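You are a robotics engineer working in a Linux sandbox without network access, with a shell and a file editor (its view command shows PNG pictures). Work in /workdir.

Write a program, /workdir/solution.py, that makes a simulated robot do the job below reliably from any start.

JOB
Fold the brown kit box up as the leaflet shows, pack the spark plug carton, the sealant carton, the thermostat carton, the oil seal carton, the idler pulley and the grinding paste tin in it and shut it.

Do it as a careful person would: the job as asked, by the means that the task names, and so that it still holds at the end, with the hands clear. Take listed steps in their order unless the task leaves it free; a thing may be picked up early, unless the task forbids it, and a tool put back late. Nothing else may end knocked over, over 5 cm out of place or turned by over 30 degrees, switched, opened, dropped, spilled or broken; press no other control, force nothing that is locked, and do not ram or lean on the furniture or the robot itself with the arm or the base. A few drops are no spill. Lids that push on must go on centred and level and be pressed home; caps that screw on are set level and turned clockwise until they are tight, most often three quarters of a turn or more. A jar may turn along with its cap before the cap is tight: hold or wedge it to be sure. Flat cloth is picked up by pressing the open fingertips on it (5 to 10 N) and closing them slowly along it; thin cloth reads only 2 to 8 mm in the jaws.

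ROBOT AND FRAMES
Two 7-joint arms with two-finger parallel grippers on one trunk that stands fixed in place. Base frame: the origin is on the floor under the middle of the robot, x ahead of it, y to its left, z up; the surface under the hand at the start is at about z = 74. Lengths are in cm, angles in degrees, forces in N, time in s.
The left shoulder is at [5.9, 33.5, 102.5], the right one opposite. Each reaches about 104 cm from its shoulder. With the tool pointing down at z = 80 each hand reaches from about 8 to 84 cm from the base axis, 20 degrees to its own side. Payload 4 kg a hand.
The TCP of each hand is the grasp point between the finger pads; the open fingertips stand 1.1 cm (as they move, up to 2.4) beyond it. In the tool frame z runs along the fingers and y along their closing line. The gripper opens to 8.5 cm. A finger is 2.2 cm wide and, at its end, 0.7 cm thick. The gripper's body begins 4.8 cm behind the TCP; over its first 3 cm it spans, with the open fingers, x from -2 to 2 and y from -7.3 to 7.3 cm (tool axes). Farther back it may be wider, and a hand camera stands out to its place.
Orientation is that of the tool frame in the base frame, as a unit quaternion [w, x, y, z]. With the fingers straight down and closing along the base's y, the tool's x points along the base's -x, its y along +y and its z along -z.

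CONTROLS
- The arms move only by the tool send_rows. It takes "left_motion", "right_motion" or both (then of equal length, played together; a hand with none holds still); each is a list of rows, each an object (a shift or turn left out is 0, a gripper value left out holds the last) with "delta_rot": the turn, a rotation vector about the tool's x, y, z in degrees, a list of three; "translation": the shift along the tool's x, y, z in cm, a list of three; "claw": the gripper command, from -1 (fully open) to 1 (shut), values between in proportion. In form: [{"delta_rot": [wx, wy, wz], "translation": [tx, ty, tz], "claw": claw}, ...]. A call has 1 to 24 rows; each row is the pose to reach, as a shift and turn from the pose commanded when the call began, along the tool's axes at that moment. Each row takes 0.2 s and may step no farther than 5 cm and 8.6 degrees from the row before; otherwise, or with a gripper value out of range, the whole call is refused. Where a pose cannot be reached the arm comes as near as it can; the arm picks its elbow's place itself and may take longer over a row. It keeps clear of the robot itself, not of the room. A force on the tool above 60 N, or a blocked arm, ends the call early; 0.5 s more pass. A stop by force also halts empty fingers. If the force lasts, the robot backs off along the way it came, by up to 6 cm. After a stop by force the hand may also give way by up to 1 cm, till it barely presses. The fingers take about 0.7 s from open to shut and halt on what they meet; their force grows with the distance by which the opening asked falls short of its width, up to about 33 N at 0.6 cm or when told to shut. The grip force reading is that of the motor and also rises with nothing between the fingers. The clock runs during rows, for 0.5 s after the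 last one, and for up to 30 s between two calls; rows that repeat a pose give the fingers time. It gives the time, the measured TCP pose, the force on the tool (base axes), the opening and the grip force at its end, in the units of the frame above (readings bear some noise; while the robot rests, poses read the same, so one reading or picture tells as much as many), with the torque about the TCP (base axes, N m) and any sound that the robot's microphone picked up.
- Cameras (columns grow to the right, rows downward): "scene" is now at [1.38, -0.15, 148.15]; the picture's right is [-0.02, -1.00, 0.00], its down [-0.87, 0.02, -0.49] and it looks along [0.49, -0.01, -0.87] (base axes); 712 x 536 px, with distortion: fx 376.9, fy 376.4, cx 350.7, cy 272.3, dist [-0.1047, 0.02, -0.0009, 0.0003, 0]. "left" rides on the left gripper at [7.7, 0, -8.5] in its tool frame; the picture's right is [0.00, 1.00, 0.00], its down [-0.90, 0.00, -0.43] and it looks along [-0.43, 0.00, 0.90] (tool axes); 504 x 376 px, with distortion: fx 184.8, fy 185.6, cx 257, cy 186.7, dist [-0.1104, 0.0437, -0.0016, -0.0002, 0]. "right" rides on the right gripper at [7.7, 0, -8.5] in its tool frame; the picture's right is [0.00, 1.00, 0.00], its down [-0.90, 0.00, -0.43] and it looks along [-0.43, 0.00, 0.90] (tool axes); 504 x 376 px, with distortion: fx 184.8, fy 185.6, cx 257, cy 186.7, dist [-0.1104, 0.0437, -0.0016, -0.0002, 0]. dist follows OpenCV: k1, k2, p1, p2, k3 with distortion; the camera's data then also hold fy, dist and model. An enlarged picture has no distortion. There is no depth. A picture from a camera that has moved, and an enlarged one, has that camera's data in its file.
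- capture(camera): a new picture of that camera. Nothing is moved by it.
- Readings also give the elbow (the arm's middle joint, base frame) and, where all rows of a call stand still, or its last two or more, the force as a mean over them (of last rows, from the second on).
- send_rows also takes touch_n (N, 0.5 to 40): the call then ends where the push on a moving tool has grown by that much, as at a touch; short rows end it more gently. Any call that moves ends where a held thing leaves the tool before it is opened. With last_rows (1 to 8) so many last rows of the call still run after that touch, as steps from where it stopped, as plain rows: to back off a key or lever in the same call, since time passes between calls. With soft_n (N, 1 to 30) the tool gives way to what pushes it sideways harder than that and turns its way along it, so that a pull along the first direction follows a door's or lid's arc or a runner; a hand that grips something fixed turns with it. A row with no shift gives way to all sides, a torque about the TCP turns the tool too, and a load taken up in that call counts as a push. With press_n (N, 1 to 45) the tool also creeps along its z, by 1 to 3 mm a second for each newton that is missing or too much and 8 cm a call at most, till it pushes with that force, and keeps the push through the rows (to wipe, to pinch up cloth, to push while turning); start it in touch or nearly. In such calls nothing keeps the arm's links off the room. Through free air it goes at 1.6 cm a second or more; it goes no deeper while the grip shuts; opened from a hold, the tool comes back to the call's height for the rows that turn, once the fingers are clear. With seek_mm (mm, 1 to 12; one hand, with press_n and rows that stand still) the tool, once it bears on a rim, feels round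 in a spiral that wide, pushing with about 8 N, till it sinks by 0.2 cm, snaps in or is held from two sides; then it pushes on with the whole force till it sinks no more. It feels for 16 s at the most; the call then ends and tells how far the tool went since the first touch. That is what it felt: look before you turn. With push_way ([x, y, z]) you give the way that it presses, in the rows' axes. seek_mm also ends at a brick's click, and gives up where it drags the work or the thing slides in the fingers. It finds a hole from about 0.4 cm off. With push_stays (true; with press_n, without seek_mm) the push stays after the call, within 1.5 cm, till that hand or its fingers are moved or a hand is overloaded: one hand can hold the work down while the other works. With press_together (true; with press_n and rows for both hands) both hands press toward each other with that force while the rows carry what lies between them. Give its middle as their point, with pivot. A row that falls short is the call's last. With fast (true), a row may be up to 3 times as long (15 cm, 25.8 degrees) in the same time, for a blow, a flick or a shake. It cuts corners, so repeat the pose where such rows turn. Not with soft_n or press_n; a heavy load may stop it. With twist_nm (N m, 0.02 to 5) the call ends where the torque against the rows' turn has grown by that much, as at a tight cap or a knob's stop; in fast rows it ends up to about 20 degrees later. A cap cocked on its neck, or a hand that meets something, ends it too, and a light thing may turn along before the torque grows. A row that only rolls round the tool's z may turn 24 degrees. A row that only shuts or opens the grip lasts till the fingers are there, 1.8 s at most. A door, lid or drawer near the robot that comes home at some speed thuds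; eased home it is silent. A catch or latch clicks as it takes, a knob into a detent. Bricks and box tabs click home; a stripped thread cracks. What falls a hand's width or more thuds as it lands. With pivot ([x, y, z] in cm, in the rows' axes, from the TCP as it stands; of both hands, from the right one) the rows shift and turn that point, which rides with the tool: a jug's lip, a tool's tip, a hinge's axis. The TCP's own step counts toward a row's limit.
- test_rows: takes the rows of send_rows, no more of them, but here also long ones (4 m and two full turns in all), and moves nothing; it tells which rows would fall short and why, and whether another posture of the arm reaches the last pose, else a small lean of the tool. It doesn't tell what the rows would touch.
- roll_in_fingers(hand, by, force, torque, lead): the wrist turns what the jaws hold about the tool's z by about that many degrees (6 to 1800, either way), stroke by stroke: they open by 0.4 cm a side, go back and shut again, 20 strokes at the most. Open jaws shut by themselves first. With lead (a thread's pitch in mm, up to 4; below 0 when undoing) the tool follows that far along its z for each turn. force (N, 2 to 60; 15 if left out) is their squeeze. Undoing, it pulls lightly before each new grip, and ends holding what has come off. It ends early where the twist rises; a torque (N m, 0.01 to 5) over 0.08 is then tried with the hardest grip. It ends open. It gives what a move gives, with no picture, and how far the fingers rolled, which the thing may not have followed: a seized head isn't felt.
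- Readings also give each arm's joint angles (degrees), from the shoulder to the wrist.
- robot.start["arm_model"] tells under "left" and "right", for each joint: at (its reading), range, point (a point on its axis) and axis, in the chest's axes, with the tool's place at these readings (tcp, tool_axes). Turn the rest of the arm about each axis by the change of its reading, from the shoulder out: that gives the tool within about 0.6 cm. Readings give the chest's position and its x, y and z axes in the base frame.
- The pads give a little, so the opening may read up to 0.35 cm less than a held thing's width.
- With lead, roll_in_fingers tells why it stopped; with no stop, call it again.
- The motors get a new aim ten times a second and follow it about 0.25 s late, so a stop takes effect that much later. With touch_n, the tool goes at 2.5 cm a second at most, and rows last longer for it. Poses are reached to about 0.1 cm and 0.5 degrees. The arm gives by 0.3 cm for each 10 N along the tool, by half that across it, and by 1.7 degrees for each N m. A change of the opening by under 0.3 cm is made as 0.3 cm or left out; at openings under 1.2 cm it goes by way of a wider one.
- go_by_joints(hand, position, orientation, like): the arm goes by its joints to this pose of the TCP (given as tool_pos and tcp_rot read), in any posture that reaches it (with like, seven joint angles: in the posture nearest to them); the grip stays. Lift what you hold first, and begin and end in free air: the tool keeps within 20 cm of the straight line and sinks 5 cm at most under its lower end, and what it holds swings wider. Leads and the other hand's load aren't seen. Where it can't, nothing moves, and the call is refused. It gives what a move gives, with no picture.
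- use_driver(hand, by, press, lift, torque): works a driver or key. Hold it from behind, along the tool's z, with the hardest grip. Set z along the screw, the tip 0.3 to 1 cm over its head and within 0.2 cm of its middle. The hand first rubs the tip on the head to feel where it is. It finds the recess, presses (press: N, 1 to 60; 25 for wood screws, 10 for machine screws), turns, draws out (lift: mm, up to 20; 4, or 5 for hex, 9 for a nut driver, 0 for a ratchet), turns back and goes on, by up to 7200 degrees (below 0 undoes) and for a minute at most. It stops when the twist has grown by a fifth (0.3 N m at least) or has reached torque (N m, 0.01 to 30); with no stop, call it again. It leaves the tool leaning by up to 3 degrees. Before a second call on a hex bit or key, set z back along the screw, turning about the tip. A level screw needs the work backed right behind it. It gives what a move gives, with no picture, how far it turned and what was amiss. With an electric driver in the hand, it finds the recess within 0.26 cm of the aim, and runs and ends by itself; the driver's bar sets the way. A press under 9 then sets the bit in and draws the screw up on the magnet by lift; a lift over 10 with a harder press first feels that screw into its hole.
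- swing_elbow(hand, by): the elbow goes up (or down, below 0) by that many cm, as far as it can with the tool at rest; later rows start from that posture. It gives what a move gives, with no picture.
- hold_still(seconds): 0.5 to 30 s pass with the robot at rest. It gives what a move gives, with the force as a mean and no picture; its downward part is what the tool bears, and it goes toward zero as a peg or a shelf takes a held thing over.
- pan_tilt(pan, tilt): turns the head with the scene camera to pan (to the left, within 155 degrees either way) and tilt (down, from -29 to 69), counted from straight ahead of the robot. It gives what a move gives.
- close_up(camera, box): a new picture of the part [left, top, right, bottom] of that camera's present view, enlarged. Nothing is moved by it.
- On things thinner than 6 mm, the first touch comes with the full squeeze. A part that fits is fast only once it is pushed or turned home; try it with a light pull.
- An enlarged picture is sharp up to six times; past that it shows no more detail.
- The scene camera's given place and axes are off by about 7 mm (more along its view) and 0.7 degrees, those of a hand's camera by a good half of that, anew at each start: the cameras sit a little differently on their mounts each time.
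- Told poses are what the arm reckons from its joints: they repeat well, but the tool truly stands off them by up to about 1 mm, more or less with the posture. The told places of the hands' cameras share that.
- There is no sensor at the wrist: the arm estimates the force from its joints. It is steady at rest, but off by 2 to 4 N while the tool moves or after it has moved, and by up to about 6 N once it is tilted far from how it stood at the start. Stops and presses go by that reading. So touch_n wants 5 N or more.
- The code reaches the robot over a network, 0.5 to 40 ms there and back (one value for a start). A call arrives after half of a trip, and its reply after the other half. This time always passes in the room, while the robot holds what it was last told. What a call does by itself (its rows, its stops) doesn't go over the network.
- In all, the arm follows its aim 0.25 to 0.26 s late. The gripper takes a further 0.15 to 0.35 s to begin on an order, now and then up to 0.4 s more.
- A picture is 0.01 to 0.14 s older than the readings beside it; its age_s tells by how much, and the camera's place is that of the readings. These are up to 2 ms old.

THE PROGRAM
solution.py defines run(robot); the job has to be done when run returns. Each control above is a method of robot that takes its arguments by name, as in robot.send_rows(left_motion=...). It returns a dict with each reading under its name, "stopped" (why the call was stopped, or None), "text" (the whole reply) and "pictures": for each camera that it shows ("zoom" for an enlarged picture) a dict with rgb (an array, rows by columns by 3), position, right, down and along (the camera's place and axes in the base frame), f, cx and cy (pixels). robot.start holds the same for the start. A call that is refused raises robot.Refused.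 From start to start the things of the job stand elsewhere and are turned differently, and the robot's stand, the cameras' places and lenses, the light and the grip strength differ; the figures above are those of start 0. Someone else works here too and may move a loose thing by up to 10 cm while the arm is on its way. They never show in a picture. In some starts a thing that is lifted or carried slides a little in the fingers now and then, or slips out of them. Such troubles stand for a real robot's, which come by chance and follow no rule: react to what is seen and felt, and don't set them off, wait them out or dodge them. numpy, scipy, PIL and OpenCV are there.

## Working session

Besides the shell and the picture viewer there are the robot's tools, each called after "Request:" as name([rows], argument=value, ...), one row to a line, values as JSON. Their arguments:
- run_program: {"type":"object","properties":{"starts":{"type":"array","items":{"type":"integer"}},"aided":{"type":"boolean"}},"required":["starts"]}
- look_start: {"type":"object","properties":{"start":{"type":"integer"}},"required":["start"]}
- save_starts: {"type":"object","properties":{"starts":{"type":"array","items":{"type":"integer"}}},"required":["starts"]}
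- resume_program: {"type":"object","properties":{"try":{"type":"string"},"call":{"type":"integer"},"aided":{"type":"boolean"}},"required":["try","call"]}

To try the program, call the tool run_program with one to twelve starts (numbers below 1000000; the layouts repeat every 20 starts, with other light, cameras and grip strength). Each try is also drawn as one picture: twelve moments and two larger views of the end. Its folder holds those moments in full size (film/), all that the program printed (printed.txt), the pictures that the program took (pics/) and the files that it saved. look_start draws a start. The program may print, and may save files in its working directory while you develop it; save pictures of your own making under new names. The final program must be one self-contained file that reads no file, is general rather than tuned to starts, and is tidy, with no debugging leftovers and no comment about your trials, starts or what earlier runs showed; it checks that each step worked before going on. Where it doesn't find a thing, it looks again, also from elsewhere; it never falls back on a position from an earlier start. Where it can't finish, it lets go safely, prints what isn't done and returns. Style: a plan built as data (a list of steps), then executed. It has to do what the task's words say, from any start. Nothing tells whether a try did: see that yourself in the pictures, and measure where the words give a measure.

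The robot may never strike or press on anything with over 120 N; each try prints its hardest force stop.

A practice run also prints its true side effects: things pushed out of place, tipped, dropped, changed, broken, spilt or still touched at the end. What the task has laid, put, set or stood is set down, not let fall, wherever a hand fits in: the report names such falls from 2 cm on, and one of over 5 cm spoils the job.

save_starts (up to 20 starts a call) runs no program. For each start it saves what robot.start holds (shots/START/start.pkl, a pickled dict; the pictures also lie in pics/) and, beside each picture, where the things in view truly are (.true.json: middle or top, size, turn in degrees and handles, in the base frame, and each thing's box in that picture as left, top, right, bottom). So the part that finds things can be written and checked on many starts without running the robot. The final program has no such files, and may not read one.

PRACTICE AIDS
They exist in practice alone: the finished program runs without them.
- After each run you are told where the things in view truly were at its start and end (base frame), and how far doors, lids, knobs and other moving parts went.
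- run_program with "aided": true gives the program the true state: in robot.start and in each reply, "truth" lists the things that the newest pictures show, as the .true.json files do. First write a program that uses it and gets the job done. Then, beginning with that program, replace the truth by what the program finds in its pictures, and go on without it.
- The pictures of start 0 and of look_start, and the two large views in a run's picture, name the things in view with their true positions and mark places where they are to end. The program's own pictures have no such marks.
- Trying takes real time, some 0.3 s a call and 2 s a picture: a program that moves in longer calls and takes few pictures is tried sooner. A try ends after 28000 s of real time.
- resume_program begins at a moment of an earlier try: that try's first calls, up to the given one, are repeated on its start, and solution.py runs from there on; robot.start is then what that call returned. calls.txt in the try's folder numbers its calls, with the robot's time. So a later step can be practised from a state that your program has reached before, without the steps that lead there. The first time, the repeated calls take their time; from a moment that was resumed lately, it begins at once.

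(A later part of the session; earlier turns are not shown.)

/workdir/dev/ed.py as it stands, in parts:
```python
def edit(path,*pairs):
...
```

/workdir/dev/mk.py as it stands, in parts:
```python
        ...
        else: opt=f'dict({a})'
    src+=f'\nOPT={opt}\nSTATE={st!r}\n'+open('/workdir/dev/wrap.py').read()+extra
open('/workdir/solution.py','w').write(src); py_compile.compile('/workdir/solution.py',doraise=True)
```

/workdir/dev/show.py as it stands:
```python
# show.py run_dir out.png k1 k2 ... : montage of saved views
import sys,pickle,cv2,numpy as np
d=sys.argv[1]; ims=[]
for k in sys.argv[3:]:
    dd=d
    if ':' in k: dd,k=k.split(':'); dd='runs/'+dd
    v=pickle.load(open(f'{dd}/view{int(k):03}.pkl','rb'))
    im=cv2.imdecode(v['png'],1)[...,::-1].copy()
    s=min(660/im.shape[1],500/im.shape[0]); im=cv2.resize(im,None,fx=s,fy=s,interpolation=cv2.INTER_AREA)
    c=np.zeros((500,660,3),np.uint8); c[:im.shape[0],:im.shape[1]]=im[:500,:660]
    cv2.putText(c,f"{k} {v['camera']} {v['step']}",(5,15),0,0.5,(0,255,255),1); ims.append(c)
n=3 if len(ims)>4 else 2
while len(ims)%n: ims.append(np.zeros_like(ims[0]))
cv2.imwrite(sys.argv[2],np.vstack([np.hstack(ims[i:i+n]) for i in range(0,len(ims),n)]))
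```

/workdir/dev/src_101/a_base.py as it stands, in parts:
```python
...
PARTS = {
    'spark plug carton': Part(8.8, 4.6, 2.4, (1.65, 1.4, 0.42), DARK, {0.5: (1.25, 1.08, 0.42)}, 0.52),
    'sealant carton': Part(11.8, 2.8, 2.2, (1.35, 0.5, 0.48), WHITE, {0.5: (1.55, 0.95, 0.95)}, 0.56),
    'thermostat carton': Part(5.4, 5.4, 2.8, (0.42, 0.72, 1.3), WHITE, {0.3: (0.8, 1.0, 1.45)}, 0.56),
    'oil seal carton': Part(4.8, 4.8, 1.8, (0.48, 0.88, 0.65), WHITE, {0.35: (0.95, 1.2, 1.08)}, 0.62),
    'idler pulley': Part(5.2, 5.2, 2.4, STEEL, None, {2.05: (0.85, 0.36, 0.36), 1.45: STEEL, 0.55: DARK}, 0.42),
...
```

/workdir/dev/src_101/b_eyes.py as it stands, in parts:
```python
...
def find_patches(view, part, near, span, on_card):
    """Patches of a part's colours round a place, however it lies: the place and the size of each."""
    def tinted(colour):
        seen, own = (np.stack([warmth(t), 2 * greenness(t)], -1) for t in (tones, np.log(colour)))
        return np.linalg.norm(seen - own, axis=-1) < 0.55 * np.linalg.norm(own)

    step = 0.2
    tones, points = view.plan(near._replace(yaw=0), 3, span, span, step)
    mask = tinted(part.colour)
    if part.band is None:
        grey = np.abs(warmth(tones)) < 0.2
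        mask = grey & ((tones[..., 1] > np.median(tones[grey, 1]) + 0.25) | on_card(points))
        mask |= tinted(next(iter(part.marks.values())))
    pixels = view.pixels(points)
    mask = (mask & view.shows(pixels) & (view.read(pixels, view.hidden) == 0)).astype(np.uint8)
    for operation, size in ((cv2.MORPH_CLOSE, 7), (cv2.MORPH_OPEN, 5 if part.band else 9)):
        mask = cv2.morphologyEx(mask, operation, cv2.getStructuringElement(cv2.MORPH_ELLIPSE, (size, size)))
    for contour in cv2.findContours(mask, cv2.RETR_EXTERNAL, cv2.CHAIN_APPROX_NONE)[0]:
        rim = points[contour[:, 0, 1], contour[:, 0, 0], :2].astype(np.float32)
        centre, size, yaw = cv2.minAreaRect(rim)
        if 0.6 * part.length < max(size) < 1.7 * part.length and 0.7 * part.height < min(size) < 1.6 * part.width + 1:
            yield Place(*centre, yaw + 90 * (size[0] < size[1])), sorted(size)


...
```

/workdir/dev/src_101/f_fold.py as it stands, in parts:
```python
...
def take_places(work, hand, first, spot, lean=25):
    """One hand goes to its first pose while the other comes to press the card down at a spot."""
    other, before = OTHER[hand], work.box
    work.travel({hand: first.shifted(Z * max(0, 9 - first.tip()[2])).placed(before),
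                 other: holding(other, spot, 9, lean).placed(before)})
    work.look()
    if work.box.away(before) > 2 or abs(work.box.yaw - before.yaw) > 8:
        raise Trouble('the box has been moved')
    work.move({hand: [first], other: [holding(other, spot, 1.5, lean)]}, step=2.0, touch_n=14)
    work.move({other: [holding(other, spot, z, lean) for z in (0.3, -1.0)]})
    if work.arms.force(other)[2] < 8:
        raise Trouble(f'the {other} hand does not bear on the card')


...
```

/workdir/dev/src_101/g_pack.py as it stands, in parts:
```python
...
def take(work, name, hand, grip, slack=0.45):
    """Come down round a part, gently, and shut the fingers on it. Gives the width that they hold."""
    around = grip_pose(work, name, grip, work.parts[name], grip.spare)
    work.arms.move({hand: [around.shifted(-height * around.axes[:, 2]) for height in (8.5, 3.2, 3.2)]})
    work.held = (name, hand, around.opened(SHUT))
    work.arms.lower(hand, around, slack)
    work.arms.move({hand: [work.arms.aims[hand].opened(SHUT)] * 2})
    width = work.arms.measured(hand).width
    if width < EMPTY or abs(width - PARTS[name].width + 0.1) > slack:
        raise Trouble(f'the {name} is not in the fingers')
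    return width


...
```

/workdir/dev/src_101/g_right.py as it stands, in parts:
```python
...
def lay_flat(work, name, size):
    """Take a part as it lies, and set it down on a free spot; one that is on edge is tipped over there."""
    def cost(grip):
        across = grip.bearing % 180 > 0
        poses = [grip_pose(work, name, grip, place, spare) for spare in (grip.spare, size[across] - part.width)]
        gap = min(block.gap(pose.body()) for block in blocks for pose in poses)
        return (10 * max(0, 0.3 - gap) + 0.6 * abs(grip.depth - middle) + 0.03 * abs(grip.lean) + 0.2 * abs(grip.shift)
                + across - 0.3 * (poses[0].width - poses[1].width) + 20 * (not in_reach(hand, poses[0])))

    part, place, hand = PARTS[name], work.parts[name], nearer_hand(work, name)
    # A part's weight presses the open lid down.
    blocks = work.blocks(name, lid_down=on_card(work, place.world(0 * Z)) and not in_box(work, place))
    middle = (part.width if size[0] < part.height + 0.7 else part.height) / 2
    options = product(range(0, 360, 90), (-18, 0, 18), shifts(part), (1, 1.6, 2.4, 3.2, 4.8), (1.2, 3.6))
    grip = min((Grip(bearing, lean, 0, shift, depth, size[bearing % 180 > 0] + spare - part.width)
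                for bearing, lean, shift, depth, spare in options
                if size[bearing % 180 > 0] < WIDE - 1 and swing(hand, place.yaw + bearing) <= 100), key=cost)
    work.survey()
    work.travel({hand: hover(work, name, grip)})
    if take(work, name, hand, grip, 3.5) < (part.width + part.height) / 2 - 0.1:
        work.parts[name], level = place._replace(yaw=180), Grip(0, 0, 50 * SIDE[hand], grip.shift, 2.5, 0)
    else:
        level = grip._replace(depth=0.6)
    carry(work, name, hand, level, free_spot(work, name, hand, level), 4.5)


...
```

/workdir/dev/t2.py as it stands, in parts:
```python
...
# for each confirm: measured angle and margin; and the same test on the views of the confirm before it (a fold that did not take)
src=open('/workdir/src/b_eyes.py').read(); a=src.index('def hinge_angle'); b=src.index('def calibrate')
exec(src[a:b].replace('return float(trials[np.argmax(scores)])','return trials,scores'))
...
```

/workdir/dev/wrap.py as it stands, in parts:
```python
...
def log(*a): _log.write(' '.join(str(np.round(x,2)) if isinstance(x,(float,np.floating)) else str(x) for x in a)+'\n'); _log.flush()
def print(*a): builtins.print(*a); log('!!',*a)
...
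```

Request:
run_program(starts=[316,317,318,320,321,322], aided=true)

```text
start 316: the program ran to its end; ended at 765 s after 394 calls; force stops 0; side effects: none; picture: runs/102_start316/film.png
truly, at the start (base frame, cm): brown kit box middle [64.0, -15.6, 74.1], turned 5.0 degrees; spark plug carton middle [50.0, 26.3, 75.2], turned 63.0 degrees; brown kit box inside top [64.0, -15.5, 74.3], turned 5.0 degrees; sealant carton middle [63.5, 25.0, 75.1], turned -12.0 degrees; thermostat carton middle [53.6, -53.8, 75.4], turned -66.0 degrees; oil seal carton middle [51.3, -42.4, 74.9], turned 133.0 degrees; idler pulley middle [66.3, -43.6, 75.2], turned -29.0 degrees; grinding paste tin middle [49.5, 37.5, 75.2], turned -41.0 degrees; brown kit box left front ear middle [51.7, -27.5, 74.1], turned to -0.0 degrees (shut 90.0, open 0.0); brown kit box left lid wing middle [49.9, 4.7, 74.1], turned to 0.0 degrees (shut 90.0, open 0.0); brown kit box left side middle [50.7, -16.8, 74.1], turned to 0.0 degrees (shut 90.0, open 0.0); brown kit box left back ear middle [49.8, -6.1, 74.1], turned to 0.0 degrees (shut 90.0, open 0.0); brown kit box lid flap middle [61.2, 15.2, 74.1], turned to 0.0 degrees (shut 90.0, open 0.0); brown kit box lid middle [62.1, 5.4, 74.1], turned to 0.0 degrees (shut 90.0, open 0.0); brown kit box front wall middle [65.0, -26.4, 74.1], turned to -0.0 degrees (shut 90.0, open 0.0); brown kit box wall top middle [65.3, -29.4, 74.1], turned to -0.0 degrees (shut 90.0, open 0.0)
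truly, at the end (base frame, cm): brown kit box middle [56.0, -15.3, 74.1], turned 3.0 degrees; brown kit box wall top middle [56.5, -23.1, 79.5], turned to 81.6 degrees (shut 90.0, open 0.0); brown kit box front wall middle [56.5, -23.4, 76.8], turned to 89.5 degrees (shut 90.0, open 0.0); brown kit box inner wall middle [56.4, -22.7, 76.9], turned to 97.5 degrees (shut 90.0, open 0.0); brown kit box lid flap middle [56.4, -22.3, 77.0], turned to 88.3 degrees (shut 90.0, open 0.0); brown kit box left front ear middle [48.7, -23.5, 76.8], turned to 89.6 degrees (shut 90.0, open 0.0); brown kit box lid middle [56.0, -14.7, 79.3], turned to 91.7 degrees (shut 90.0, open 0.0); brown kit box right lid wing middle [66.3, -14.4, 77.3], turned to 88.3 degrees (shut 90.0, open 0.0); brown kit box left lid wing middle [45.8, -15.6, 77.3], turned to 90.0 degrees (shut 90.0, open 0.0); brown kit box right side middle [66.7, -14.7, 76.8], turned to 89.3 degrees (shut 90.0, open 0.0); brown kit box left side middle [45.4, -15.8, 76.8], turned to 89.3 degrees (shut 90.0, open 0.0); brown kit box back wall middle [55.6, -7.1, 76.8], turned to 89.1 degrees (shut 90.0, open 0.0); brown kit box left back ear middle [47.9, -7.9, 76.8], turned to 89.6 degrees (shut 90.0, open 0.0); short boot middle [53.8, -70.2, 74.9], turned -180.0 degrees; short boot middle [41.8, -73.7, 74.9], turned 0.0 degrees
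truly, parts that move: brown kit box left front ear turns from 90 (shut) to 0 (open) degrees: -0 at the start, -77 to 158.6 on the way, 89.6 at the end; brown kit box left lid wing turns from 90 (shut) to 0 (open) degrees: 0 at the start, 0 to 159.2 on the way, 90 at the end; brown kit box left side turns from 90 (shut) to 0 (open) degrees: 0 at the start, 0 to 160.6 on the way, 89.3 at the end; brown kit box left back ear turns from 90 (shut) to 0 (open) degrees: 0 at the start, -76.9 to 161.5 on the way, 89.6 at the end; brown kit box lid flap turns from 90 (shut) to 0 (open) degrees: 0 at the start, -1.9 to 115.9 on the way, 88.3 at the end; brown kit box lid turns from 90 (shut) to 0 (open) degrees: 0 at the start, -27.8 to 91.7 on the way, 91.7 at the end; brown kit box front wall turns from 90 (shut) to 0 (open) degrees: -0 at the start, -0.1 to 90.5 on the way, 89.5 at the end; brown kit box wall top turns from 90 (shut) to 0 (open) degrees: -0 at the start, -0 to 82.1 on the way, 81.6 at the end
pack the sealant carton: the held thing left the tool (injected)
pack the grinding paste tin: the held thing left the tool (injected)

start 317: the program ran to its end; ended at 858 s after 425 calls; force stops 0; side effects: none; picture: runs/102_start317/film.png
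truly, at the start (base frame, cm): brown kit box middle [57.2, -3.2, 74.1], turned -17.0 degrees; spark plug carton middle [57.5, 33.7, 75.2], turned 176.0 degrees; brown kit box inside top [57.2, -3.0, 74.3], turned -17.0 degrees; sealant carton middle [54.1, 44.6, 75.1], turned -112.0 degrees; thermostat carton middle [54.4, -34.4, 75.4], turned 141.0 degrees; oil seal carton middle [72.4, -26.3, 74.9], turned 57.0 degrees; idler pulley middle [80.9, -28.0, 75.2], turned 97.0 degrees; grinding paste tin middle [66.3, 46.8, 75.2], turned 40.0 degrees; brown kit box front wall middle [54.0, -13.5, 74.1], turned to -0.0 degrees (shut 90.0, open 0.0); brown kit box wall top middle [53.1, -16.4, 74.1], turned to -0.0 degrees (shut 90.0, open 0.0); brown kit box inner wall middle [52.3, -19.2, 74.1], turned to -0.0 degrees (shut 90.0, open 0.0); brown kit box left front ear middle [41.3, -9.6, 74.1], turned to -0.0 degrees (shut 90.0, open 0.0); brown kit box right front ear middle [66.8, -17.4, 74.1], turned to -0.0 degrees (shut 90.0, open 0.0); brown kit box left lid wing middle [51.8, 20.9, 74.1], turned to 0.0 degrees (shut 90.0, open 0.0); brown kit box left side middle [44.5, 0.7, 74.1], turned to 0.0 degrees (shut 90.0, open 0.0); brown kit box right side middle [69.9, -7.1, 74.1], turned to 0.0 degrees (shut 90.0, open 0.0)
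truly, at the end (base frame, cm): brown kit box middle [56.8, -4.4, 74.1], turned 2.0 degrees; brown kit box wall top middle [57.1, -12.3, 79.5], turned to 81.9 degrees (shut 90.0, open 0.0); brown kit box front wall middle [57.1, -12.6, 76.8], turned to 89.5 degrees (shut 90.0, open 0.0); brown kit box inner wall middle [57.1, -11.9, 76.9], turned to 97.3 degrees (shut 90.0, open 0.0); brown kit box lid flap middle [57.1, -11.5, 76.9], turned to 86.3 degrees (shut 90.0, open 0.0); brown kit box left front ear middle [49.4, -12.6, 76.8], turned to 89.6 degrees (shut 90.0, open 0.0); brown kit box lid middle [56.8, -3.8, 79.3], turned to 93.5 degrees (shut 90.0, open 0.0); brown kit box right lid wing middle [66.9, -3.7, 77.2], turned to 91.6 degrees (shut 90.0, open 0.0); brown kit box left lid wing middle [46.6, -4.4, 77.2], turned to 89.8 degrees (shut 90.0, open 0.0); brown kit box left side middle [46.2, -4.8, 76.8], turned to 89.5 degrees (shut 90.0, open 0.0); brown kit box right side middle [67.5, -4.1, 76.8], turned to 89.5 degrees (shut 90.0, open 0.0); brown kit box back wall middle [56.5, 3.8, 76.8], turned to 87.8 degrees (shut 90.0, open 0.0); brown kit box left back ear middle [48.8, 3.1, 76.8], turned to 89.9 degrees (shut 90.0, open 0.0); short boot middle [58.8, -60.2, 74.9], turned -180.0 degrees; short boot middle [46.8, -63.7, 74.9], turned 0.0 degrees
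truly, parts that move: brown kit box front wall turns from 90 (shut) to 0 (open) degrees: -0 at the start, -0.1 to 90.5 on the way, 89.5 at the end; brown kit box wall top turns from 90 (shut) to 0 (open) degrees: -0 at the start, -0 to 82.1 on the way, 81.9 at the end; brown kit box inner wall turns from 90 (shut) to 0 (open) degrees: -0 at the start, -0 to 127.6 on the way, 97.3 at the end; brown kit box left front ear turns from 90 (shut) to 0 (open) degrees: -0 at the start, -78.2 to 158.4 on the way, 89.6 at the end; brown kit box right front ear turns from 90 (shut) to 0 (open) degrees: -0 at the start, -76 to 159.4 on the way, 89.6 at the end; brown kit box left lid wing turns from 90 (shut) to 0 (open) degrees: 0 at the start, 0 to 159.6 on the way, 89.8 at the end; brown kit box left side turns from 90 (shut) to 0 (open) degrees: 0 at the start, 0 to 161 on the way, 89.5 at the end; brown kit box right side turns from 90 (shut) to 0 (open) degrees: 0 at the start, 0 to 160.4 on the way, 89.5 at the end
pack the spark plug carton: stopped in row 5 (left hand): the held thing left the tool; the commanded pose is now the measured one
pack the sealant carton: the held thing left the tool (injected)
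pack the oil seal carton: stopped in row 6 (right hand): the held thing left the tool; the commanded pose is now the measured one
pack the grinding paste tin: the held thing left the tool (injected)
pack the grinding paste tin: stopped in row 7 (left hand): the held thing left the tool; the commanded pose is now the measured one

start 318: the program ran to its end; ended at 778 s after 390 calls; force stops 0; side effects: none; picture: runs/102_start318/film.png
truly, at the start (base frame, cm): brown kit box middle [59.2, -15.2, 74.1], turned 3.0 degrees; spark plug carton middle [66.8, 23.4, 75.2], turned -100.0 degrees; brown kit box inside top [59.2, -15.1, 74.3], turned 3.0 degrees; sealant carton middle [77.7, 19.1, 75.1], turned -153.0 degrees; thermostat carton middle [57.8, -60.2, 75.4], turned -71.0 degrees; oil seal carton middle [59.2, -44.7, 74.9], turned -124.0 degrees; idler pulley middle [81.6, -49.3, 75.2], turned 38.0 degrees; grinding paste tin middle [57.4, 25.8, 75.2], turned 67.0 degrees; brown kit box lid flap middle [57.3, 15.7, 74.1], turned to 0.0 degrees (shut 90.0, open 0.0); brown kit box lid middle [57.9, 5.8, 74.1], turned to 0.0 degrees (shut 90.0, open 0.0); brown kit box inner wall middle [60.2, -32.0, 74.1], turned to -0.0 degrees (shut 90.0, open 0.0); brown kit box wall top middle [60.0, -29.0, 74.1], turned to -0.0 degrees (shut 90.0, open 0.0); brown kit box left lid wing middle [45.7, 5.4, 74.1], turned to 0.0 degrees (shut 90.0, open 0.0); brown kit box left front ear middle [46.6, -26.8, 74.1], turned to -0.0 degrees (shut 90.0, open 0.0); brown kit box front wall middle [59.9, -26.0, 74.1], turned to -0.0 degrees (shut 90.0, open 0.0); brown kit box back wall middle [58.5, -4.4, 74.1], turned to -0.0 degrees (shut 90.0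, open 0.0)
truly, at the end (base frame, cm): brown kit box middle [56.4, -15.9, 74.1], turned 3.0 degrees; brown kit box wall top middle [56.8, -23.8, 79.5], turned to 82.3 degrees (shut 90.0, open 0.0); brown kit box front wall middle [56.8, -24.1, 76.8], turned to 89.5 degrees (shut 90.0, open 0.0); brown kit box inner wall middle [56.8, -23.4, 76.9], turned to 96.8 degrees (shut 90.0, open 0.0); brown kit box lid flap middle [56.8, -22.9, 76.8], turned to 86.3 degrees (shut 90.0, open 0.0); brown kit box left front ear middle [49.1, -24.2, 76.8], turned to 89.6 degrees (shut 90.0, open 0.0); brown kit box lid middle [56.4, -15.2, 79.2], turned to 93.6 degrees (shut 90.0, open 0.0); brown kit box left lid wing middle [46.2, -16.1, 77.2], turned to 89.7 degrees (shut 90.0, open 0.0); brown kit box left side middle [45.7, -16.5, 76.8], turned to 89.5 degrees (shut 90.0, open 0.0); brown kit box right lid wing middle [66.5, -15.0, 77.2], turned to 91.2 degrees (shut 90.0, open 0.0); brown kit box right side middle [67.0, -15.3, 76.8], turned to 89.5 degrees (shut 90.0, open 0.0); brown kit box back wall middle [56.0, -7.7, 76.8], turned to 88.2 degrees (shut 90.0, open 0.0); brown kit box left back ear middle [48.3, -8.5, 76.8], turned to 89.5 degrees (shut 90.0, open 0.0); short boot middle [58.8, -75.2, 74.9], turned -180.0 degrees; leaflet middle [97.1, -21.9, 87.3], turned -98.0 degrees; short boot middle [46.8, -78.7, 74.9], turned 0.0 degrees
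truly, parts that move: brown kit box lid flap turns from 90 (shut) to 0 (open) degrees: 0 at the start, -1.6 to 117.2 on the way, 86.3 at the end; brown kit box lid turns from 90 (shut) to 0 (open) degrees: 0 at the start, -10.6 to 93.6 on the way, 93.6 at the end; brown kit box inner wall turns from 90 (shut) to 0 (open) degrees: -0 at the start, -0 to 126.8 on the way, 96.8 at the end; brown kit box wall top turns from 90 (shut) to 0 (open) degrees: -0 at the start, -0 to 82.7 on the way, 82.3 at the end; brown kit box left lid wing turns from 90 (shut) to 0 (open) degrees: 0 at the start, 0 to 158.5 on the way, 89.7 at the end; brown kit box left front ear turns from 90 (shut) to 0 (open) degrees: -0 at the start, -78.1 to 160.5 on the way, 89.6 at the end; brown kit box front wall turns from 90 (shut) to 0 (open) degrees: -0 at the start, -0.1 to 90.5 on the way, 89.5 at the end; brown kit box back wall turns from 90 (shut) to 0 (open) degrees: -0 at the start, -0.1 to 90.5 on the way, 88.2 at the end
pack the sealant carton: the held thing left the tool (injected)
pack the idler pulley: stopped in row 6 (right hand): the held thing left the tool; the commanded pose is now the measured one
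pack the grinding paste tin: the held thing left the tool (injected)

start 320: the program ran to its end; ended at 765 s after 378 calls; force stops 0; side effects: none; picture: runs/102_start320/film.png
truly, at the start (base frame, cm): brown kit box middle [44.8, -8.1, 74.1], turned -21.0 degrees; spark plug carton middle [35.8, 31.9, 75.2], turned -159.0 degrees; brown kit box inside top [44.8, -8.0, 74.3], turned -21.0 degrees; sealant carton middle [56.2, 38.7, 75.1], turned 147.0 degrees; thermostat carton middle [62.9, -29.7, 75.4], turned 69.0 degrees; oil seal carton middle [32.6, -38.1, 74.9], turned -117.0 degrees; idler pulley middle [51.4, -37.9, 75.2], turned 179.0 degrees; grinding paste tin middle [42.7, 40.8, 75.2], turned 43.0 degrees; brown kit box lid middle [52.5, 11.5, 74.1], turned to 0.0 degrees (shut 90.0, open 0.0); brown kit box lid flap middle [56.1, 20.7, 74.1], turned to 0.0 degrees (shut 90.0, open 0.0); brown kit box left lid wing middle [41.2, 16.3, 74.1], turned to 0.0 degrees (shut 90.0, open 0.0); brown kit box back wall middle [48.7, 1.9, 74.1], turned to -0.0 degrees (shut 90.0, open 0.0); brown kit box right lid wing middle [64.0, 7.4, 74.1], turned to 0.0 degrees (shut 90.0, open 0.0); brown kit box right front ear middle [53.2, -23.0, 74.1], turned to -0.0 degrees (shut 90.0, open 0.0); brown kit box wall top middle [39.7, -21.0, 74.1], turned to -0.0 degrees (shut 90.0, open 0.0); brown kit box front wall middle [40.8, -18.2, 74.1], turned to -0.0 degrees (shut 90.0, open 0.0)
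truly, at the end (base frame, cm): brown kit box middle [43.0, -6.4, 74.1], turned 0.0 degrees; brown kit box wall top middle [43.1, -14.3, 79.5], turned to 87.6 degrees (shut 90.0, open 0.0); brown kit box front wall middle [43.1, -14.6, 76.8], turned to 89.5 degrees (shut 90.0, open 0.0); brown kit box inner wall middle [43.1, -13.9, 76.9], turned to 91.6 degrees (shut 90.0, open 0.0); brown kit box lid flap middle [43.1, -13.5, 76.6], turned to 85.9 degrees (shut 90.0, open 0.0); brown kit box left front ear middle [35.4, -14.3, 76.8], turned to 89.6 degrees (shut 90.0, open 0.0); brown kit box lid middle [43.0, -5.8, 79.1], turned to 94.0 degrees (shut 90.0, open 0.0); brown kit box right side middle [53.7, -6.3, 76.8], turned to 89.6 degrees (shut 90.0, open 0.0); brown kit box right lid wing middle [53.2, -6.0, 77.1], turned to 89.4 degrees (shut 90.0, open 0.0); brown kit box left side middle [32.4, -6.5, 76.8], turned to 89.6 degrees (shut 90.0, open 0.0); brown kit box left lid wing middle [32.8, -6.1, 77.1], turned to 90.2 degrees (shut 90.0, open 0.0); brown kit box back wall middle [43.0, 1.8, 76.8], turned to 88.5 degrees (shut 90.0, open 0.0); brown kit box left back ear middle [35.2, 1.4, 76.8], turned to 89.5 degrees (shut 90.0, open 0.0); short boot middle [38.8, -65.2, 74.9], turned -180.0 degrees; leaflet middle [75.7, -0.2, 87.3], turned -102.0 degrees
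truly, parts that move: brown kit box lid turns from 90 (shut) to 0 (open) degrees: 0 at the start, -11.6 to 94 on the way, 94 at the end; brown kit box lid flap turns from 90 (shut) to 0 (open) degrees: 0 at the start, -1.6 to 119.5 on the way, 85.9 at the end; brown kit box left lid wing turns from 90 (shut) to 0 (open) degrees: 0 at the start, 0 to 159.4 on the way, 90.2 at the end; brown kit box back wall turns from 90 (shut) to 0 (open) degrees: -0 at the start, -0.3 to 90.5 on the way, 88.5 at the end; brown kit box right lid wing turns from 90 (shut) to 0 (open) degrees: 0 at the start, 0 to 162.8 on the way, 89.4 at the end; brown kit box right front ear turns from 90 (shut) to 0 (open) degrees: -0 at the start, -76.8 to 159.4 on the way, 89.6 at the end; brown kit box wall top turns from 90 (shut) to 0 (open) degrees: -0 at the start, -1.4 to 88.9 on the way, 87.6 at the end; brown kit box front wall turns from 90 (shut) to 0 (open) degrees: -0 at the start, -0.2 to 90.5 on the way, 89.5 at the end
pack the sealant carton: the held thing left the tool (injected)
pack the grinding paste tin: the held thing left the tool (injected)

start 321: the program ran to its end; ended at 788 s after 382 calls; force stops 0; side effects: none; picture: runs/102_start321/film.png
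truly, at the start (base frame, cm): brown kit box middle [43.4, -9.0, 74.1], turned 34.0 degrees; spark plug carton middle [35.4, 26.9, 75.2], turned 106.0 degrees; brown kit box inside top [43.3, -8.8, 74.3], turned 34.0 degrees; sealant carton middle [59.8, 19.9, 75.1], turned 33.0 degrees; thermostat carton middle [41.8, -51.0, 75.4], turned -20.0 degrees; oil seal carton middle [57.1, -33.6, 74.9], turned 37.0 degrees; idler pulley middle [71.4, -40.9, 75.2], turned 136.0 degrees; grinding paste tin middle [44.5, 31.5, 75.2], turned -20.0 degrees; brown kit box inner wall middle [52.7, -22.9, 74.1], turned to -0.0 degrees (shut 90.0, open 0.0); brown kit box wall top middle [51.0, -20.5, 74.1], turned to -0.0 degrees (shut 90.0, open 0.0); brown kit box left front ear middle [38.3, -25.3, 74.1], turned to -0.0 degrees (shut 90.0, open 0.0); brown kit box front wall middle [49.4, -18.0, 74.1], turned to -0.0 degrees (shut 90.0, open 0.0); brown kit box right back ear middle [48.6, 7.4, 74.1], turned to 0.0 degrees (shut 90.0, open 0.0); brown kit box left side middle [32.3, -16.3, 74.1], turned to 0.0 degrees (shut 90.0, open 0.0); brown kit box right front ear middle [60.4, -10.6, 74.1], turned to -0.0 degrees (shut 90.0, open 0.0); brown kit box right lid wing middle [41.8, 15.7, 74.1], turned to 0.0 degrees (shut 90.0, open 0.0)
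truly, at the end (base frame, cm): brown kit box middle [48.9, -9.4, 74.1], turned 4.0 degrees; brown kit box wall top middle [49.4, -17.2, 79.5], turned to 83.5 degrees (shut 90.0, open 0.0); brown kit box front wall middle [49.5, -17.6, 76.8], turned to 89.5 degrees (shut 90.0, open 0.0); brown kit box inner wall middle [49.4, -16.8, 76.9], turned to 95.6 degrees (shut 90.0, open 0.0); brown kit box lid flap middle [49.4, -16.4, 77.0], turned to 86.8 degrees (shut 90.0, open 0.0); brown kit box left front ear middle [41.7, -17.7, 76.8], turned to 89.6 degrees (shut 90.0, open 0.0); brown kit box lid middle [48.9, -8.7, 79.3], turned to 93.1 degrees (shut 90.0, open 0.0); brown kit box right lid wing middle [59.1, -8.3, 77.3], turned to 90.7 degrees (shut 90.0, open 0.0); brown kit box right side middle [59.6, -8.7, 76.8], turned to 89.4 degrees (shut 90.0, open 0.0); brown kit box left lid wing middle [38.7, -9.7, 77.3], turned to 90.0 degrees (shut 90.0, open 0.0); brown kit box left side middle [38.3, -10.1, 76.8], turned to 89.4 degrees (shut 90.0, open 0.0); brown kit box back wall middle [48.4, -1.1, 76.8], turned to 87.7 degrees (shut 90.0, open 0.0); brown kit box left back ear middle [40.7, -2.1, 76.8], turned to 89.5 degrees (shut 90.0, open 0.0); leaflet middle [85.3, -11.6, 87.3], turned -78.0 degrees
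truly, parts that move: brown kit box inner wall turns from 90 (shut) to 0 (open) degrees: -0 at the start, -0 to 129.4 on the way, 95.6 at the end; brown kit box wall top turns from 90 (shut) to 0 (open) degrees: -0 at the start, -1.5 to 83.8 on the way, 83.5 at the end; brown kit box left front ear turns from 90 (shut) to 0 (open) degrees: -0 at the start, -78.6 to 160.2 on the way, 89.6 at the end; brown kit box front wall turns from 90 (shut) to 0 (open) degrees: -0 at the start, -0.1 to 90.5 on the way, 89.5 at the end; brown kit box right back ear turns from 90 (shut) to 0 (open) degrees: 0 at the start, -75.2 to 158.4 on the way, 87.7 at the end; brown kit box left side turns from 90 (shut) to 0 (open) degrees: 0 at the start, 0 to 161.1 on the way, 89.4 at the end; brown kit box right front ear turns from 90 (shut) to 0 (open) degrees: -0 at the start, -75.2 to 160 on the way, 89.6 at the end; brown kit box right lid wing turns from 90 (shut) to 0 (open) degrees: 0 at the start, 0 to 161.3 on the way, 90.7 at the end
clear the way: the held thing left the tool (injected)
pack the grinding paste tin: the held thing left the tool (injected)

start 322: the program ran to its end; ended at 632 s after 299 calls; force stops 1, the hardest at 60 N; side effects: none; picture: runs/102_start322/film.png
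truly, at the start (base frame, cm): brown kit box middle [43.5, -12.9, 74.1], turned 6.0 degrees; spark plug carton middle [32.0, 33.9, 75.2], turned 43.0 degrees; brown kit box inside top [43.4, -12.7, 74.3], turned 6.0 degrees; sealant carton middle [48.7, 33.9, 75.1], turned 84.0 degrees; thermostat carton middle [48.9, -40.0, 75.4], turned -173.0 degrees; oil seal carton middle [38.5, -44.3, 74.9], turned 148.0 degrees; idler pulley middle [58.8, -38.1, 75.2], turned 46.0 degrees; grinding paste tin middle [41.6, 24.8, 75.2], turned -134.0 degrees; brown kit box wall top middle [45.0, -26.6, 74.1], turned to -0.0 degrees (shut 90.0, open 0.0); brown kit box front wall middle [44.6, -23.6, 74.1], turned to -0.0 degrees (shut 90.0, open 0.0); brown kit box inner wall middle [45.3, -29.5, 74.1], turned to -0.0 degrees (shut 90.0, open 0.0); brown kit box lid middle [41.2, 8.1, 74.1], turned to 0.0 degrees (shut 90.0, open 0.0); brown kit box right front ear middle [57.9, -22.1, 74.1], turned to -0.0 degrees (shut 90.0, open 0.0); brown kit box right lid wing middle [53.3, 9.8, 74.1], turned to 0.0 degrees (shut 90.0, open 0.0); brown kit box back wall middle [42.3, -2.1, 74.1], turned to -0.0 degrees (shut 90.0, open 0.0); brown kit box lid flap middle [40.1, 17.9, 74.1], turned to 0.0 degrees (shut 90.0, open 0.0)
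truly, at the end (base frame, cm): brown kit box middle [43.3, -10.3, 74.1], turned 5.0 degrees; spark plug carton middle [36.8, -8.0, 75.5], turned 95.0 degrees; brown kit box inside top [43.3, -10.1, 74.3], turned 5.0 degrees; sealant carton middle [52.2, 30.8, 75.4], turned -179.0 degrees; thermostat carton middle [48.9, -40.0, 75.4], turned -173.0 degrees; oil seal carton middle [38.5, -44.3, 74.9], turned 148.0 degrees; idler pulley middle [58.8, -38.1, 75.2], turned 46.0 degrees; grinding paste tin middle [41.0, 31.9, 75.2], turned -134.0 degrees; brown kit box lid flap middle [40.7, 19.1, 76.9], turned to 67.2 degrees (shut 90.0, open 0.0); brown kit box wall top middle [44.0, -18.1, 79.5], turned to 83.2 degrees (shut 90.0, open 0.0); brown kit box front wall middle [44.0, -18.5, 76.8], turned to 89.5 degrees (shut 90.0, open 0.0); brown kit box lid middle [41.5, 10.7, 74.6], turned to -0.4 degrees (shut 90.0, open 0.0); brown kit box inner wall middle [44.0, -17.7, 76.9], turned to 95.9 degrees (shut 90.0, open 0.0); brown kit box left lid wing middle [31.3, 10.1, 76.7], turned to 91.4 degrees (shut 90.0, open 0.0); brown kit box right lid wing middle [51.6, 11.9, 76.7], turned to 91.2 degrees (shut 90.0, open 0.0); brown kit box left front ear middle [36.3, -18.8, 76.9], turned to 89.6 degrees (shut 90.0, open 0.0)
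truly, parts that move: brown kit box wall top turns from 90 (shut) to 0 (open) degrees: -0 at the start, -1.5 to 83.4 on the way, 83.2 at the end; brown kit box front wall turns from 90 (shut) to 0 (open) degrees: -0 at the start, -0.1 to 90.5 on the way, 89.5 at the end; brown kit box inner wall turns from 90 (shut) to 0 (open) degrees: -0 at the start, -0 to 130 on the way, 95.9 at the end; brown kit box lid turns from 90 (shut) to 0 (open) degrees: 0 at the start, -0.9 to 0.2 on the way, -0.4 at the end; brown kit box right front ear turns from 90 (shut) to 0 (open) degrees: -0 at the start, -76.6 to 159.7 on the way, 89.6 at the end; brown kit box right lid wing turns from 90 (shut) to 0 (open) degrees: 0 at the start, 0 to 164.5 on the way, 91.2 at the end; brown kit box back wall turns from 90 (shut) to 0 (open) degrees: -0 at the start, -0.1 to 89.1 on the way, 2.2 at the end; brown kit box lid flap turns from 90 (shut) to 0 (open) degrees: 0 at the start, -1.4 to 120.9 on the way, 67.2 at the end
roll the front wall over the ears: stopped in row 2 (left hand): the force on the tool passed its limit at 60 N (the readings are from after the stop); the commanded pose is now the measured one
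pack the sealant carton: the held thing left the tool (injected)
pack the sealant carton: the sealant carton is not in the fingers
pack the sealant carton: the sealant carton is not in the fingers
pack the sealant carton: the sealant carton is not in the fingers
pack the sealant carton: the sealant carton is not in the fingers
pack the sealant carton: the sealant carton is not in the fingers
Not done: pack the sealant carton
```

```bash
cd /workdir; grep -n -A22 "^#14" runs/102_start322/log.txt | cut -c1-200; grep -n -A60 "^#20" runs/102_start322/log.txt | grep -v "held " | cut -c1-170
```

```text
63:#14 roll the front wall over the ears call 99 t=212
64-    look 34 agree 1.00 moved [ 0. -0.  0.] err [-0.06  0.1  -0.04]
65-    103 220s nw=87 nbe=88 fw=87 fbe=87 |l tip[-0.1  3.6  0.7] F[4. 3. 1.] w0.00 stopped in row 2 (left hand): the force on the tool passed its limit at 60 N (the readings
66-!! roll the front wall over the ears: stopped in row 2 (left hand): the force on the tool passed its limit at 60 N (the readings are from after the stop); the commanded pose is now the measured one
67-    look 36 agree 1.00 moved [-0.02 -0.02  0.  ] err [-0.07  0.07 -0.06]
68-    part 35 spark p True score 0.68 at [31.7 33.9] err [-0.3  0.   0. ] z1.2 tilt 0
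69-    part 35 sealant True score 0.81 at [48.6 33.9] err [-0.2  0.   0. ] z1.1 tilt 0
70-    part 35 thermos True score 0.79 at [ 48.9 -39.9] err [-0.   0.1 -1. ] z1.4 tilt 0
71-    part 35 oil sea True score 0.81 at [ 38.5 -44.2] err [-0.  0.  0.] z0.9 tilt 0
72-    part 35 idler p True score 0.67 at [ 58.8 -38.1] err [0. 0. 0.] z1.2 tilt 0
73-    part 35 grindin True score 0.85 at [40.8 31.9] err [-0.2  0.   0. ] z1.2 tilt 0
74-    look 37 agree 1.00 moved [ 0.   -0.01  0.  ] err [-0.07  0.06 -0.04]
75-    121 270s FW=90 wt=16 iw=130 nbe=88 fw=87 ffe=90 fbe=87 |r tip[ 4.7 -7.4  3.3] F[-0.  0.  0.] w2.37 stopped in row 10 (right hand): the held thing left the tool; the commanded pose is now th
76-    128 283s FW=90 wt=83 iw=96 nw=89 nfe=90 nbe=88 fw=89 ffe=90 |r tip[ 4.7 -7.9  1.7] F[ 2. -7.  3.] w1.64 heard: click, click 
77-    look 38 agree 1.00 moved [-0.2   0.46  2.11] err [-0.07  0.02  0.17]
78-    hinge 38 front wall true 89.5 seen 89.0 | FW=90 wt=83 iw=96 nfe=90 ffe=90
79-    joint margin (16, 'r2') force 40.47
80-#15 fold the back wall up call 133 t=290
81-    look 40 agree 0.99 moved [ 0.01 -0.05 -0.04] err [-0.07 -0.03  0.2 ]
82-    look 41 agree 0.99 moved [ 0.03 -0.07  0.34] err [-0.03  0.01  0.16]
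83-    look 42 agree 0.99 moved [ 0.13  0.37 -0.43] err [-0.   -0.02  0.04]
84-    hinge 42 back wall true 14.5 seen 14.0 | FW=90 wt=83 iw=96 flap=20 ffe=90
85-#16 fold the near wing call 150 t=331
117:#20 pack the sealant carton call 205 t=447
118-    part 59 sealant True score 0.84 at [48.6 33.9] err [-0.1  0.   0. ] z1.1 tilt 0
119-    look 60 agree 0.96 moved [0.01 0.01 0.02] err [-0.02 -0.04  0.07]
122-    INJECT sealant carton [ 5.34 22.94 13.06]
125-    part 61 sealant True score 0.64 at [46.1  9.8] err [-0.2 -0.3  1. ] z1.7 tilt 90
126-    part 62 sealant False score 0.61 at [46.1  9.8] err [-0.2 -0.3  1. ] z1.7 tilt 90
127-    patch 62 sealant [ 1.6 11.8] at [ 4.5 20. ] err [-0.3 -0.1] z1.7 tilt 90
128-    grip [0.  0.  0.  0.  1.6 2.4]
134-    part 64 sealant True score 0.71 at [52.  31.4] err [-0.1 -0.2  0. ] z1.4 tilt 90
135-    part 65 sealant True score 0.65 at [52.  31.5] err [-0.1 -0.1  0. ] z1.4 tilt 90
136-    part 66 sealant True score 0.62 at [52.2 31.5] err [ 0.1 -0.1  0. ] z1.4 tilt 90
137-    look 67 agree 0.70 moved [-0.02  0.04  0.3 ] err [-0.04 -0.01  0.37]
140-!! pack the sealant carton: the sealant carton is not in the fingers
141-    part 68 sealant True score 0.71 at [52.1 31.2] err [ 0.  -0.2  0. ] z1.4 tilt 90
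142-    patch 69 sealant None at [12.8 40.5] err [ 0.  -0.2] z1.4 tilt 90
143-    part 70 sealant True score 0.62 at [52.2 31.3] err [ 0.1 -0.1  0. ] z1.4 tilt 90
144-    look 71 agree 0.72 moved [-0.    0.01  0.02] err [-0.04  0.    0.39]
147-!! pack the sealant carton: the sealant carton is not in the fingers
148-    part 72 sealant True score 0.69 at [52.1 31.1] err [ 0.  -0.2  0. ] z1.4 tilt 90
149-    patch 73 sealant None at [12.8 40.3] err [ 0.  -0.2] z1.4 tilt 90
150-    part 74 sealant True score 0.63 at [52.2 31.2] err [ 0.1 -0.1  1. ] z1.4 tilt 90
151-    look 75 agree 0.72 moved [ 0.   -0.   -0.03] err [-0.04  0.    0.36]
154-!! pack the sealant carton: the sealant carton is not in the fingers
155-    part 76 sealant True score 0.69 at [52.2 31. ] err [-0.  -0.2  0. ] z1.4 tilt 90
156-    patch 77 sealant None at [12.8 40.2] err [-0.  -0.2] z1.4 tilt 90
157-    part 78 sealant True score 0.63 at [52.3 31.1] err [ 0.1 -0.1  0. ] z1.4 tilt 90
158-    look 79 agree 0.71 moved [ 0.   -0.01  0.02] err [-0.04 -0.01  0.38]
161-!! pack the sealant carton: the sealant carton is not in the fingers
162-    part 80 sealant True score 0.70 at [52.2 30.8] err [-0.  -0.1  1. ] z1.4 tilt 90
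163-    patch 81 sealant None at [12.8 40. ] err [-0.  -0.1] z1.4 tilt 90
164-    part 82 sealant True score 0.63 at [52.3 30.8] err [ 0.1 -0.1  1. ] z1.4 tilt 90
165-    look 83 agree 0.72 moved [-0.    0.01  0.  ] err [-0.04  0.01  0.38]
168-!! pack the sealant carton: the sealant carton is not in the fingers
169-!! Not done: pack the sealant carton
```

```bash
cd /workdir; sed -n 117,140p runs/102_start322/log.txt | cut -c1-170; python3 dev/show.py runs/102_start322 /tmp/a.png 62 64 65 69; grep -n "^10[0-4] " runs/102_start322/joints.txt; sed -n 100,106p runs/102_start322/calls.txt | cut -c1-600
```

```text
#20 pack the sealant carton call 205 t=447
    part 59 sealant True score 0.84 at [48.6 33.9] err [-0.1  0.   0. ] z1.1 tilt 0
    look 60 agree 0.96 moved [0.01 0.01 0.02] err [-0.02 -0.04  0.07]
      held 210 [-1.7  0.   0. ] yaw 0 tilt 0 w5.45 [ 2. -1. -2.]
      held 211 [-1.7  0.  -0.3] yaw 0 tilt 0 w2.80 [ 1. -1. -1.]
    INJECT sealant carton [ 5.34 22.94 13.06]
      held 212 [-0.1  0.1 11.4] yaw -12 tilt 90 w0.00 [ 2. -0. -1.]
!! pack the sealant carton: the held thing left the tool (injected)
    part 61 sealant True score 0.64 at [46.1  9.8] err [-0.2 -0.3  1. ] z1.7 tilt 90
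    part 62 sealant False score 0.61 at [46.1  9.8] err [-0.2 -0.3  1. ] z1.7 tilt 90
    patch 62 sealant [ 1.6 11.8] at [ 4.5 20. ] err [-0.3 -0.1] z1.7 tilt 90
    grip [0.  0.  0.  0.  1.6 2.4]
      held 225 [-0.1  0.3  0.2] yaw 0 tilt 90 w5.12 [ 2. -0.  1.]
      held 226 [-0.1  0.1 -0.1] yaw 0 tilt 90 w2.20 [ 2. -1.  1.]
      held 227 [-0.1  0.  -0. ] yaw 1 tilt 40 w2.20 [ 6.  1. -2.]
      held 228 [-0.1  0.  -0.1] yaw 0 tilt 40 w2.20 [ 7.  0. -2.]
      held 229 [-0.1  0.6  6.2] yaw 0 tilt 90 w3.72 [ 6.  0. -2.]
    part 64 sealant True score 0.71 at [52.  31.4] err [-0.1 -0.2  0. ] z1.4 tilt 90
    part 65 sealant True score 0.65 at [52.  31.5] err [-0.1 -0.1  0. ] z1.4 tilt 90
    part 66 sealant True score 0.62 at [52.2 31.5] err [ 0.1 -0.1  0. ] z1.4 tilt 90
    look 67 agree 0.70 moved [-0.02  0.04  0.3 ] err [-0.04 -0.01  0.37]
      held 238 [-1.7  0.1 -0.3] yaw 0 tilt 90 w5.40 [ 4.  1. -1.]
      held 239 [-1.7 -0.  -0.7] yaw 0 tilt 90 w2.20 [ 4.  1. -0.]
!! pack the sealant carton: the sealant carton is not in the fingers
66:100 ll over the ears [  -3   60  -73  103 -116  -44   -4] tip[43 -8 83] att[-25  -1   3] | [ -38   63  -88  114 -112  -85  110] tip[ 44 -32  83] att[-8  0 93]
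67:102 ll over the ears [   0   65  -64  105 -105  -36  -10] tip[42 -8 75] att[-25  -1   3] | [ -36   70  -80  117 -102  -80  105] tip[ 44 -32  75] att[-8  0 93]
68:103 ll over the ears [   0   66  -63  105 -104  -35  -11] tip[42 -8 75] att[-25  -1   3] | 
100 216.0 s send_rows
101 216.0 s close_up
102 219.6 s send_rows
103 220.5 s send_rows
104 222.1 s hold_still
105 223.9 s send_rows
106 225.7 s send_rows
```

View /tmp/a.png

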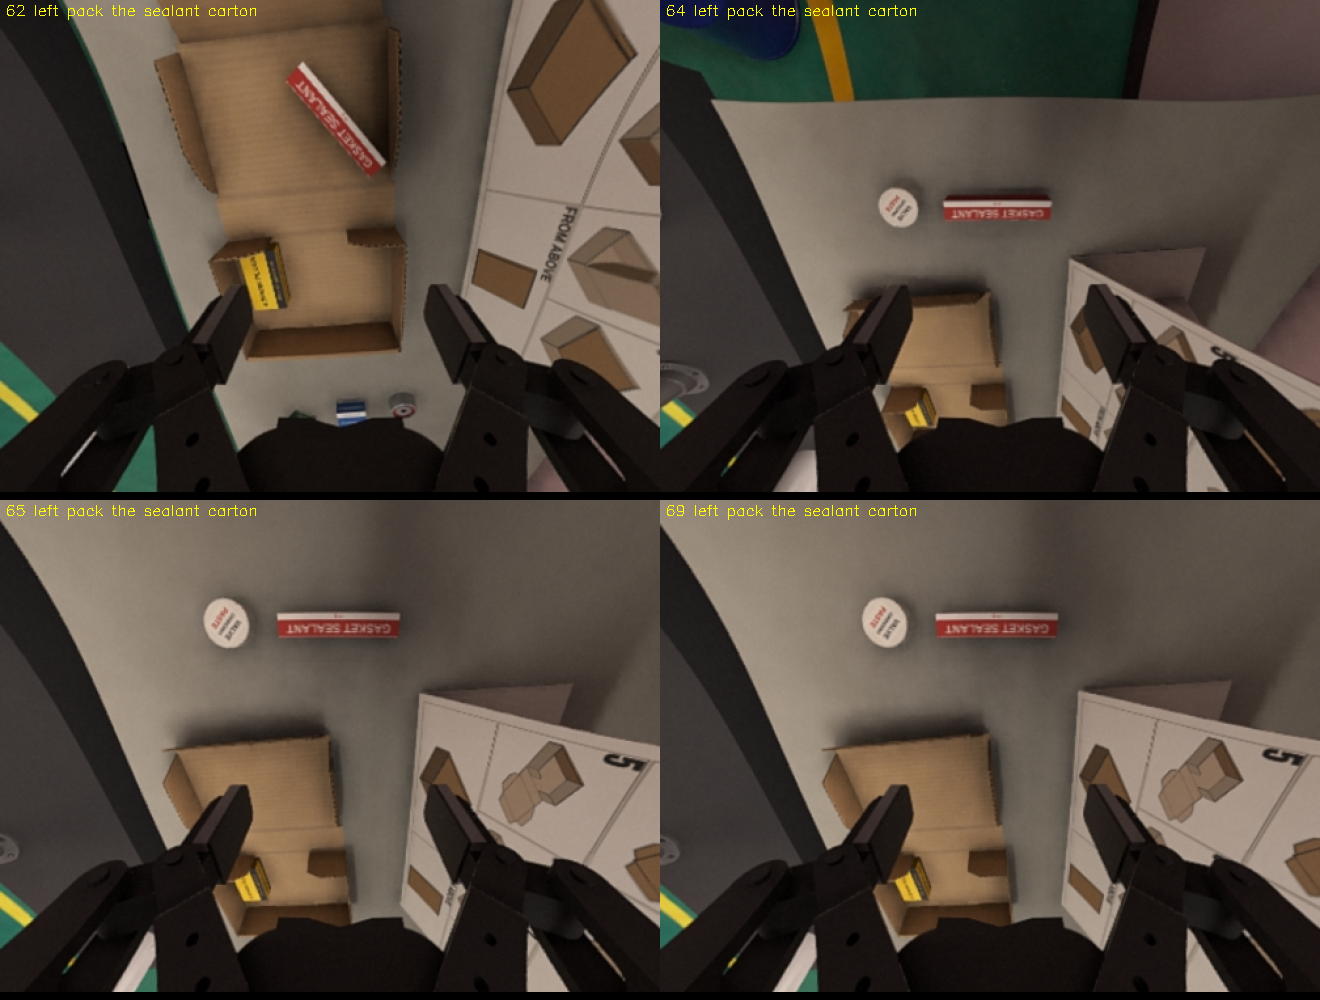

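```bash
cd /workdir; grep -h "passed its limit" runs/0[6-9]*/printed.txt runs/10*/printed.txt | cut -c1-110 | sort | uniq -c; python3 - <<'EOF'
import glob,re,collections,numpy as np
D=collections.defaultdict(list)
for d in glob.glob('/workdir/runs/092*')+glob.glob('/workdir/runs/102*')+glob.glob('/workdir/runs/096*'):
    st=None
    for l in open(d+'/log.txt'):
        if l[0]=='#': st=l.split(' call')[0]
        m=re.search(r'force (\d+\.\d+)$',l)
        if m and 'joint margin' in l: D[st].append(round(float(m.group(1))))
for k,v in D.items(): print(k,sorted(v))
EOF
```

```text
      1 roll the front wall over the ears: stopped in row 2 (left hand): the force on the tool passed its limit at 60 
      2 shut the lid: stopped in row 12 (left hand): the force on the tool passed its limit at 60 N (the readings are 
      1 shut the lid: stopped in row 12 (left hand): the force on the tool passed its limit at 61 N (the readings are 
      1 shut the lid: stopped in row 12 (left hand): the force on the tool passed its limit at 62 N (the readings are 
      1 shut the lid: stopped in row 12 (left hand): the force on the tool passed its limit at 64 N (the readings are 
      1 shut the lid: stopped in row 12 (left hand): the force on the tool passed its limit at 68 N (the readings are 
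      1 shut the lid: stopped in row 12 (left hand): the force on the tool passed its limit at 72 N (the readings are 
#0 find the blank [1, 2, 2, 2, 2, 2, 3, 3, 3, 3, 3, 3, 3, 4, 4, 4, 4, 4, 5, 5, 5]
#14 roll the front wall over the ears [40, 41, 41, 41, 42, 42, 45, 46]
#4 clear the way [4]
#11 fold the near front ear in [29, 30, 32, 33, 33, 34, 35]
#12 fold the far back ear in [41, 41, 42, 42]
#13 fold the near back ear in [40, 41, 43, 45]
#19 pack the spark plug carton [3, 4, 5]
#26 see that the lid can be got under [15, 17]
#22 pack the oil seal carton [5]
#26 shut the lid [50, 52, 54]
```

```bash
cd /workdir; cat > /tmp/e1.py <<'EOF'
import sys; sys.path.insert(0,'/workdir/dev')
from ed import edit
edit('src/f_fold.py',("for z in (0.3, -1.0)]","for z in (0.7, 0.1, -0.4, -0.9)]"))
edit('src/g_pack.py',("abs(width - PARTS[name].width + 0.1) > slack:","abs(width - PARTS[name].width + 0.2) > slack + 0.1:"))
edit('src/g_right.py',("< (part.width + part.height) / 2 - 0.1:","< part.width - 1.2:"))
edit('src/b_eyes.py',("0.7 * part.height < min(size)","0.6 * part.height < min(size)"))
EOF
python3 /tmp/e1.py; python3 dev/mk.py "save=1,slip={'spa':[22],'sea':[22],'idl':[-12]}"
```

```text
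(no output)
```

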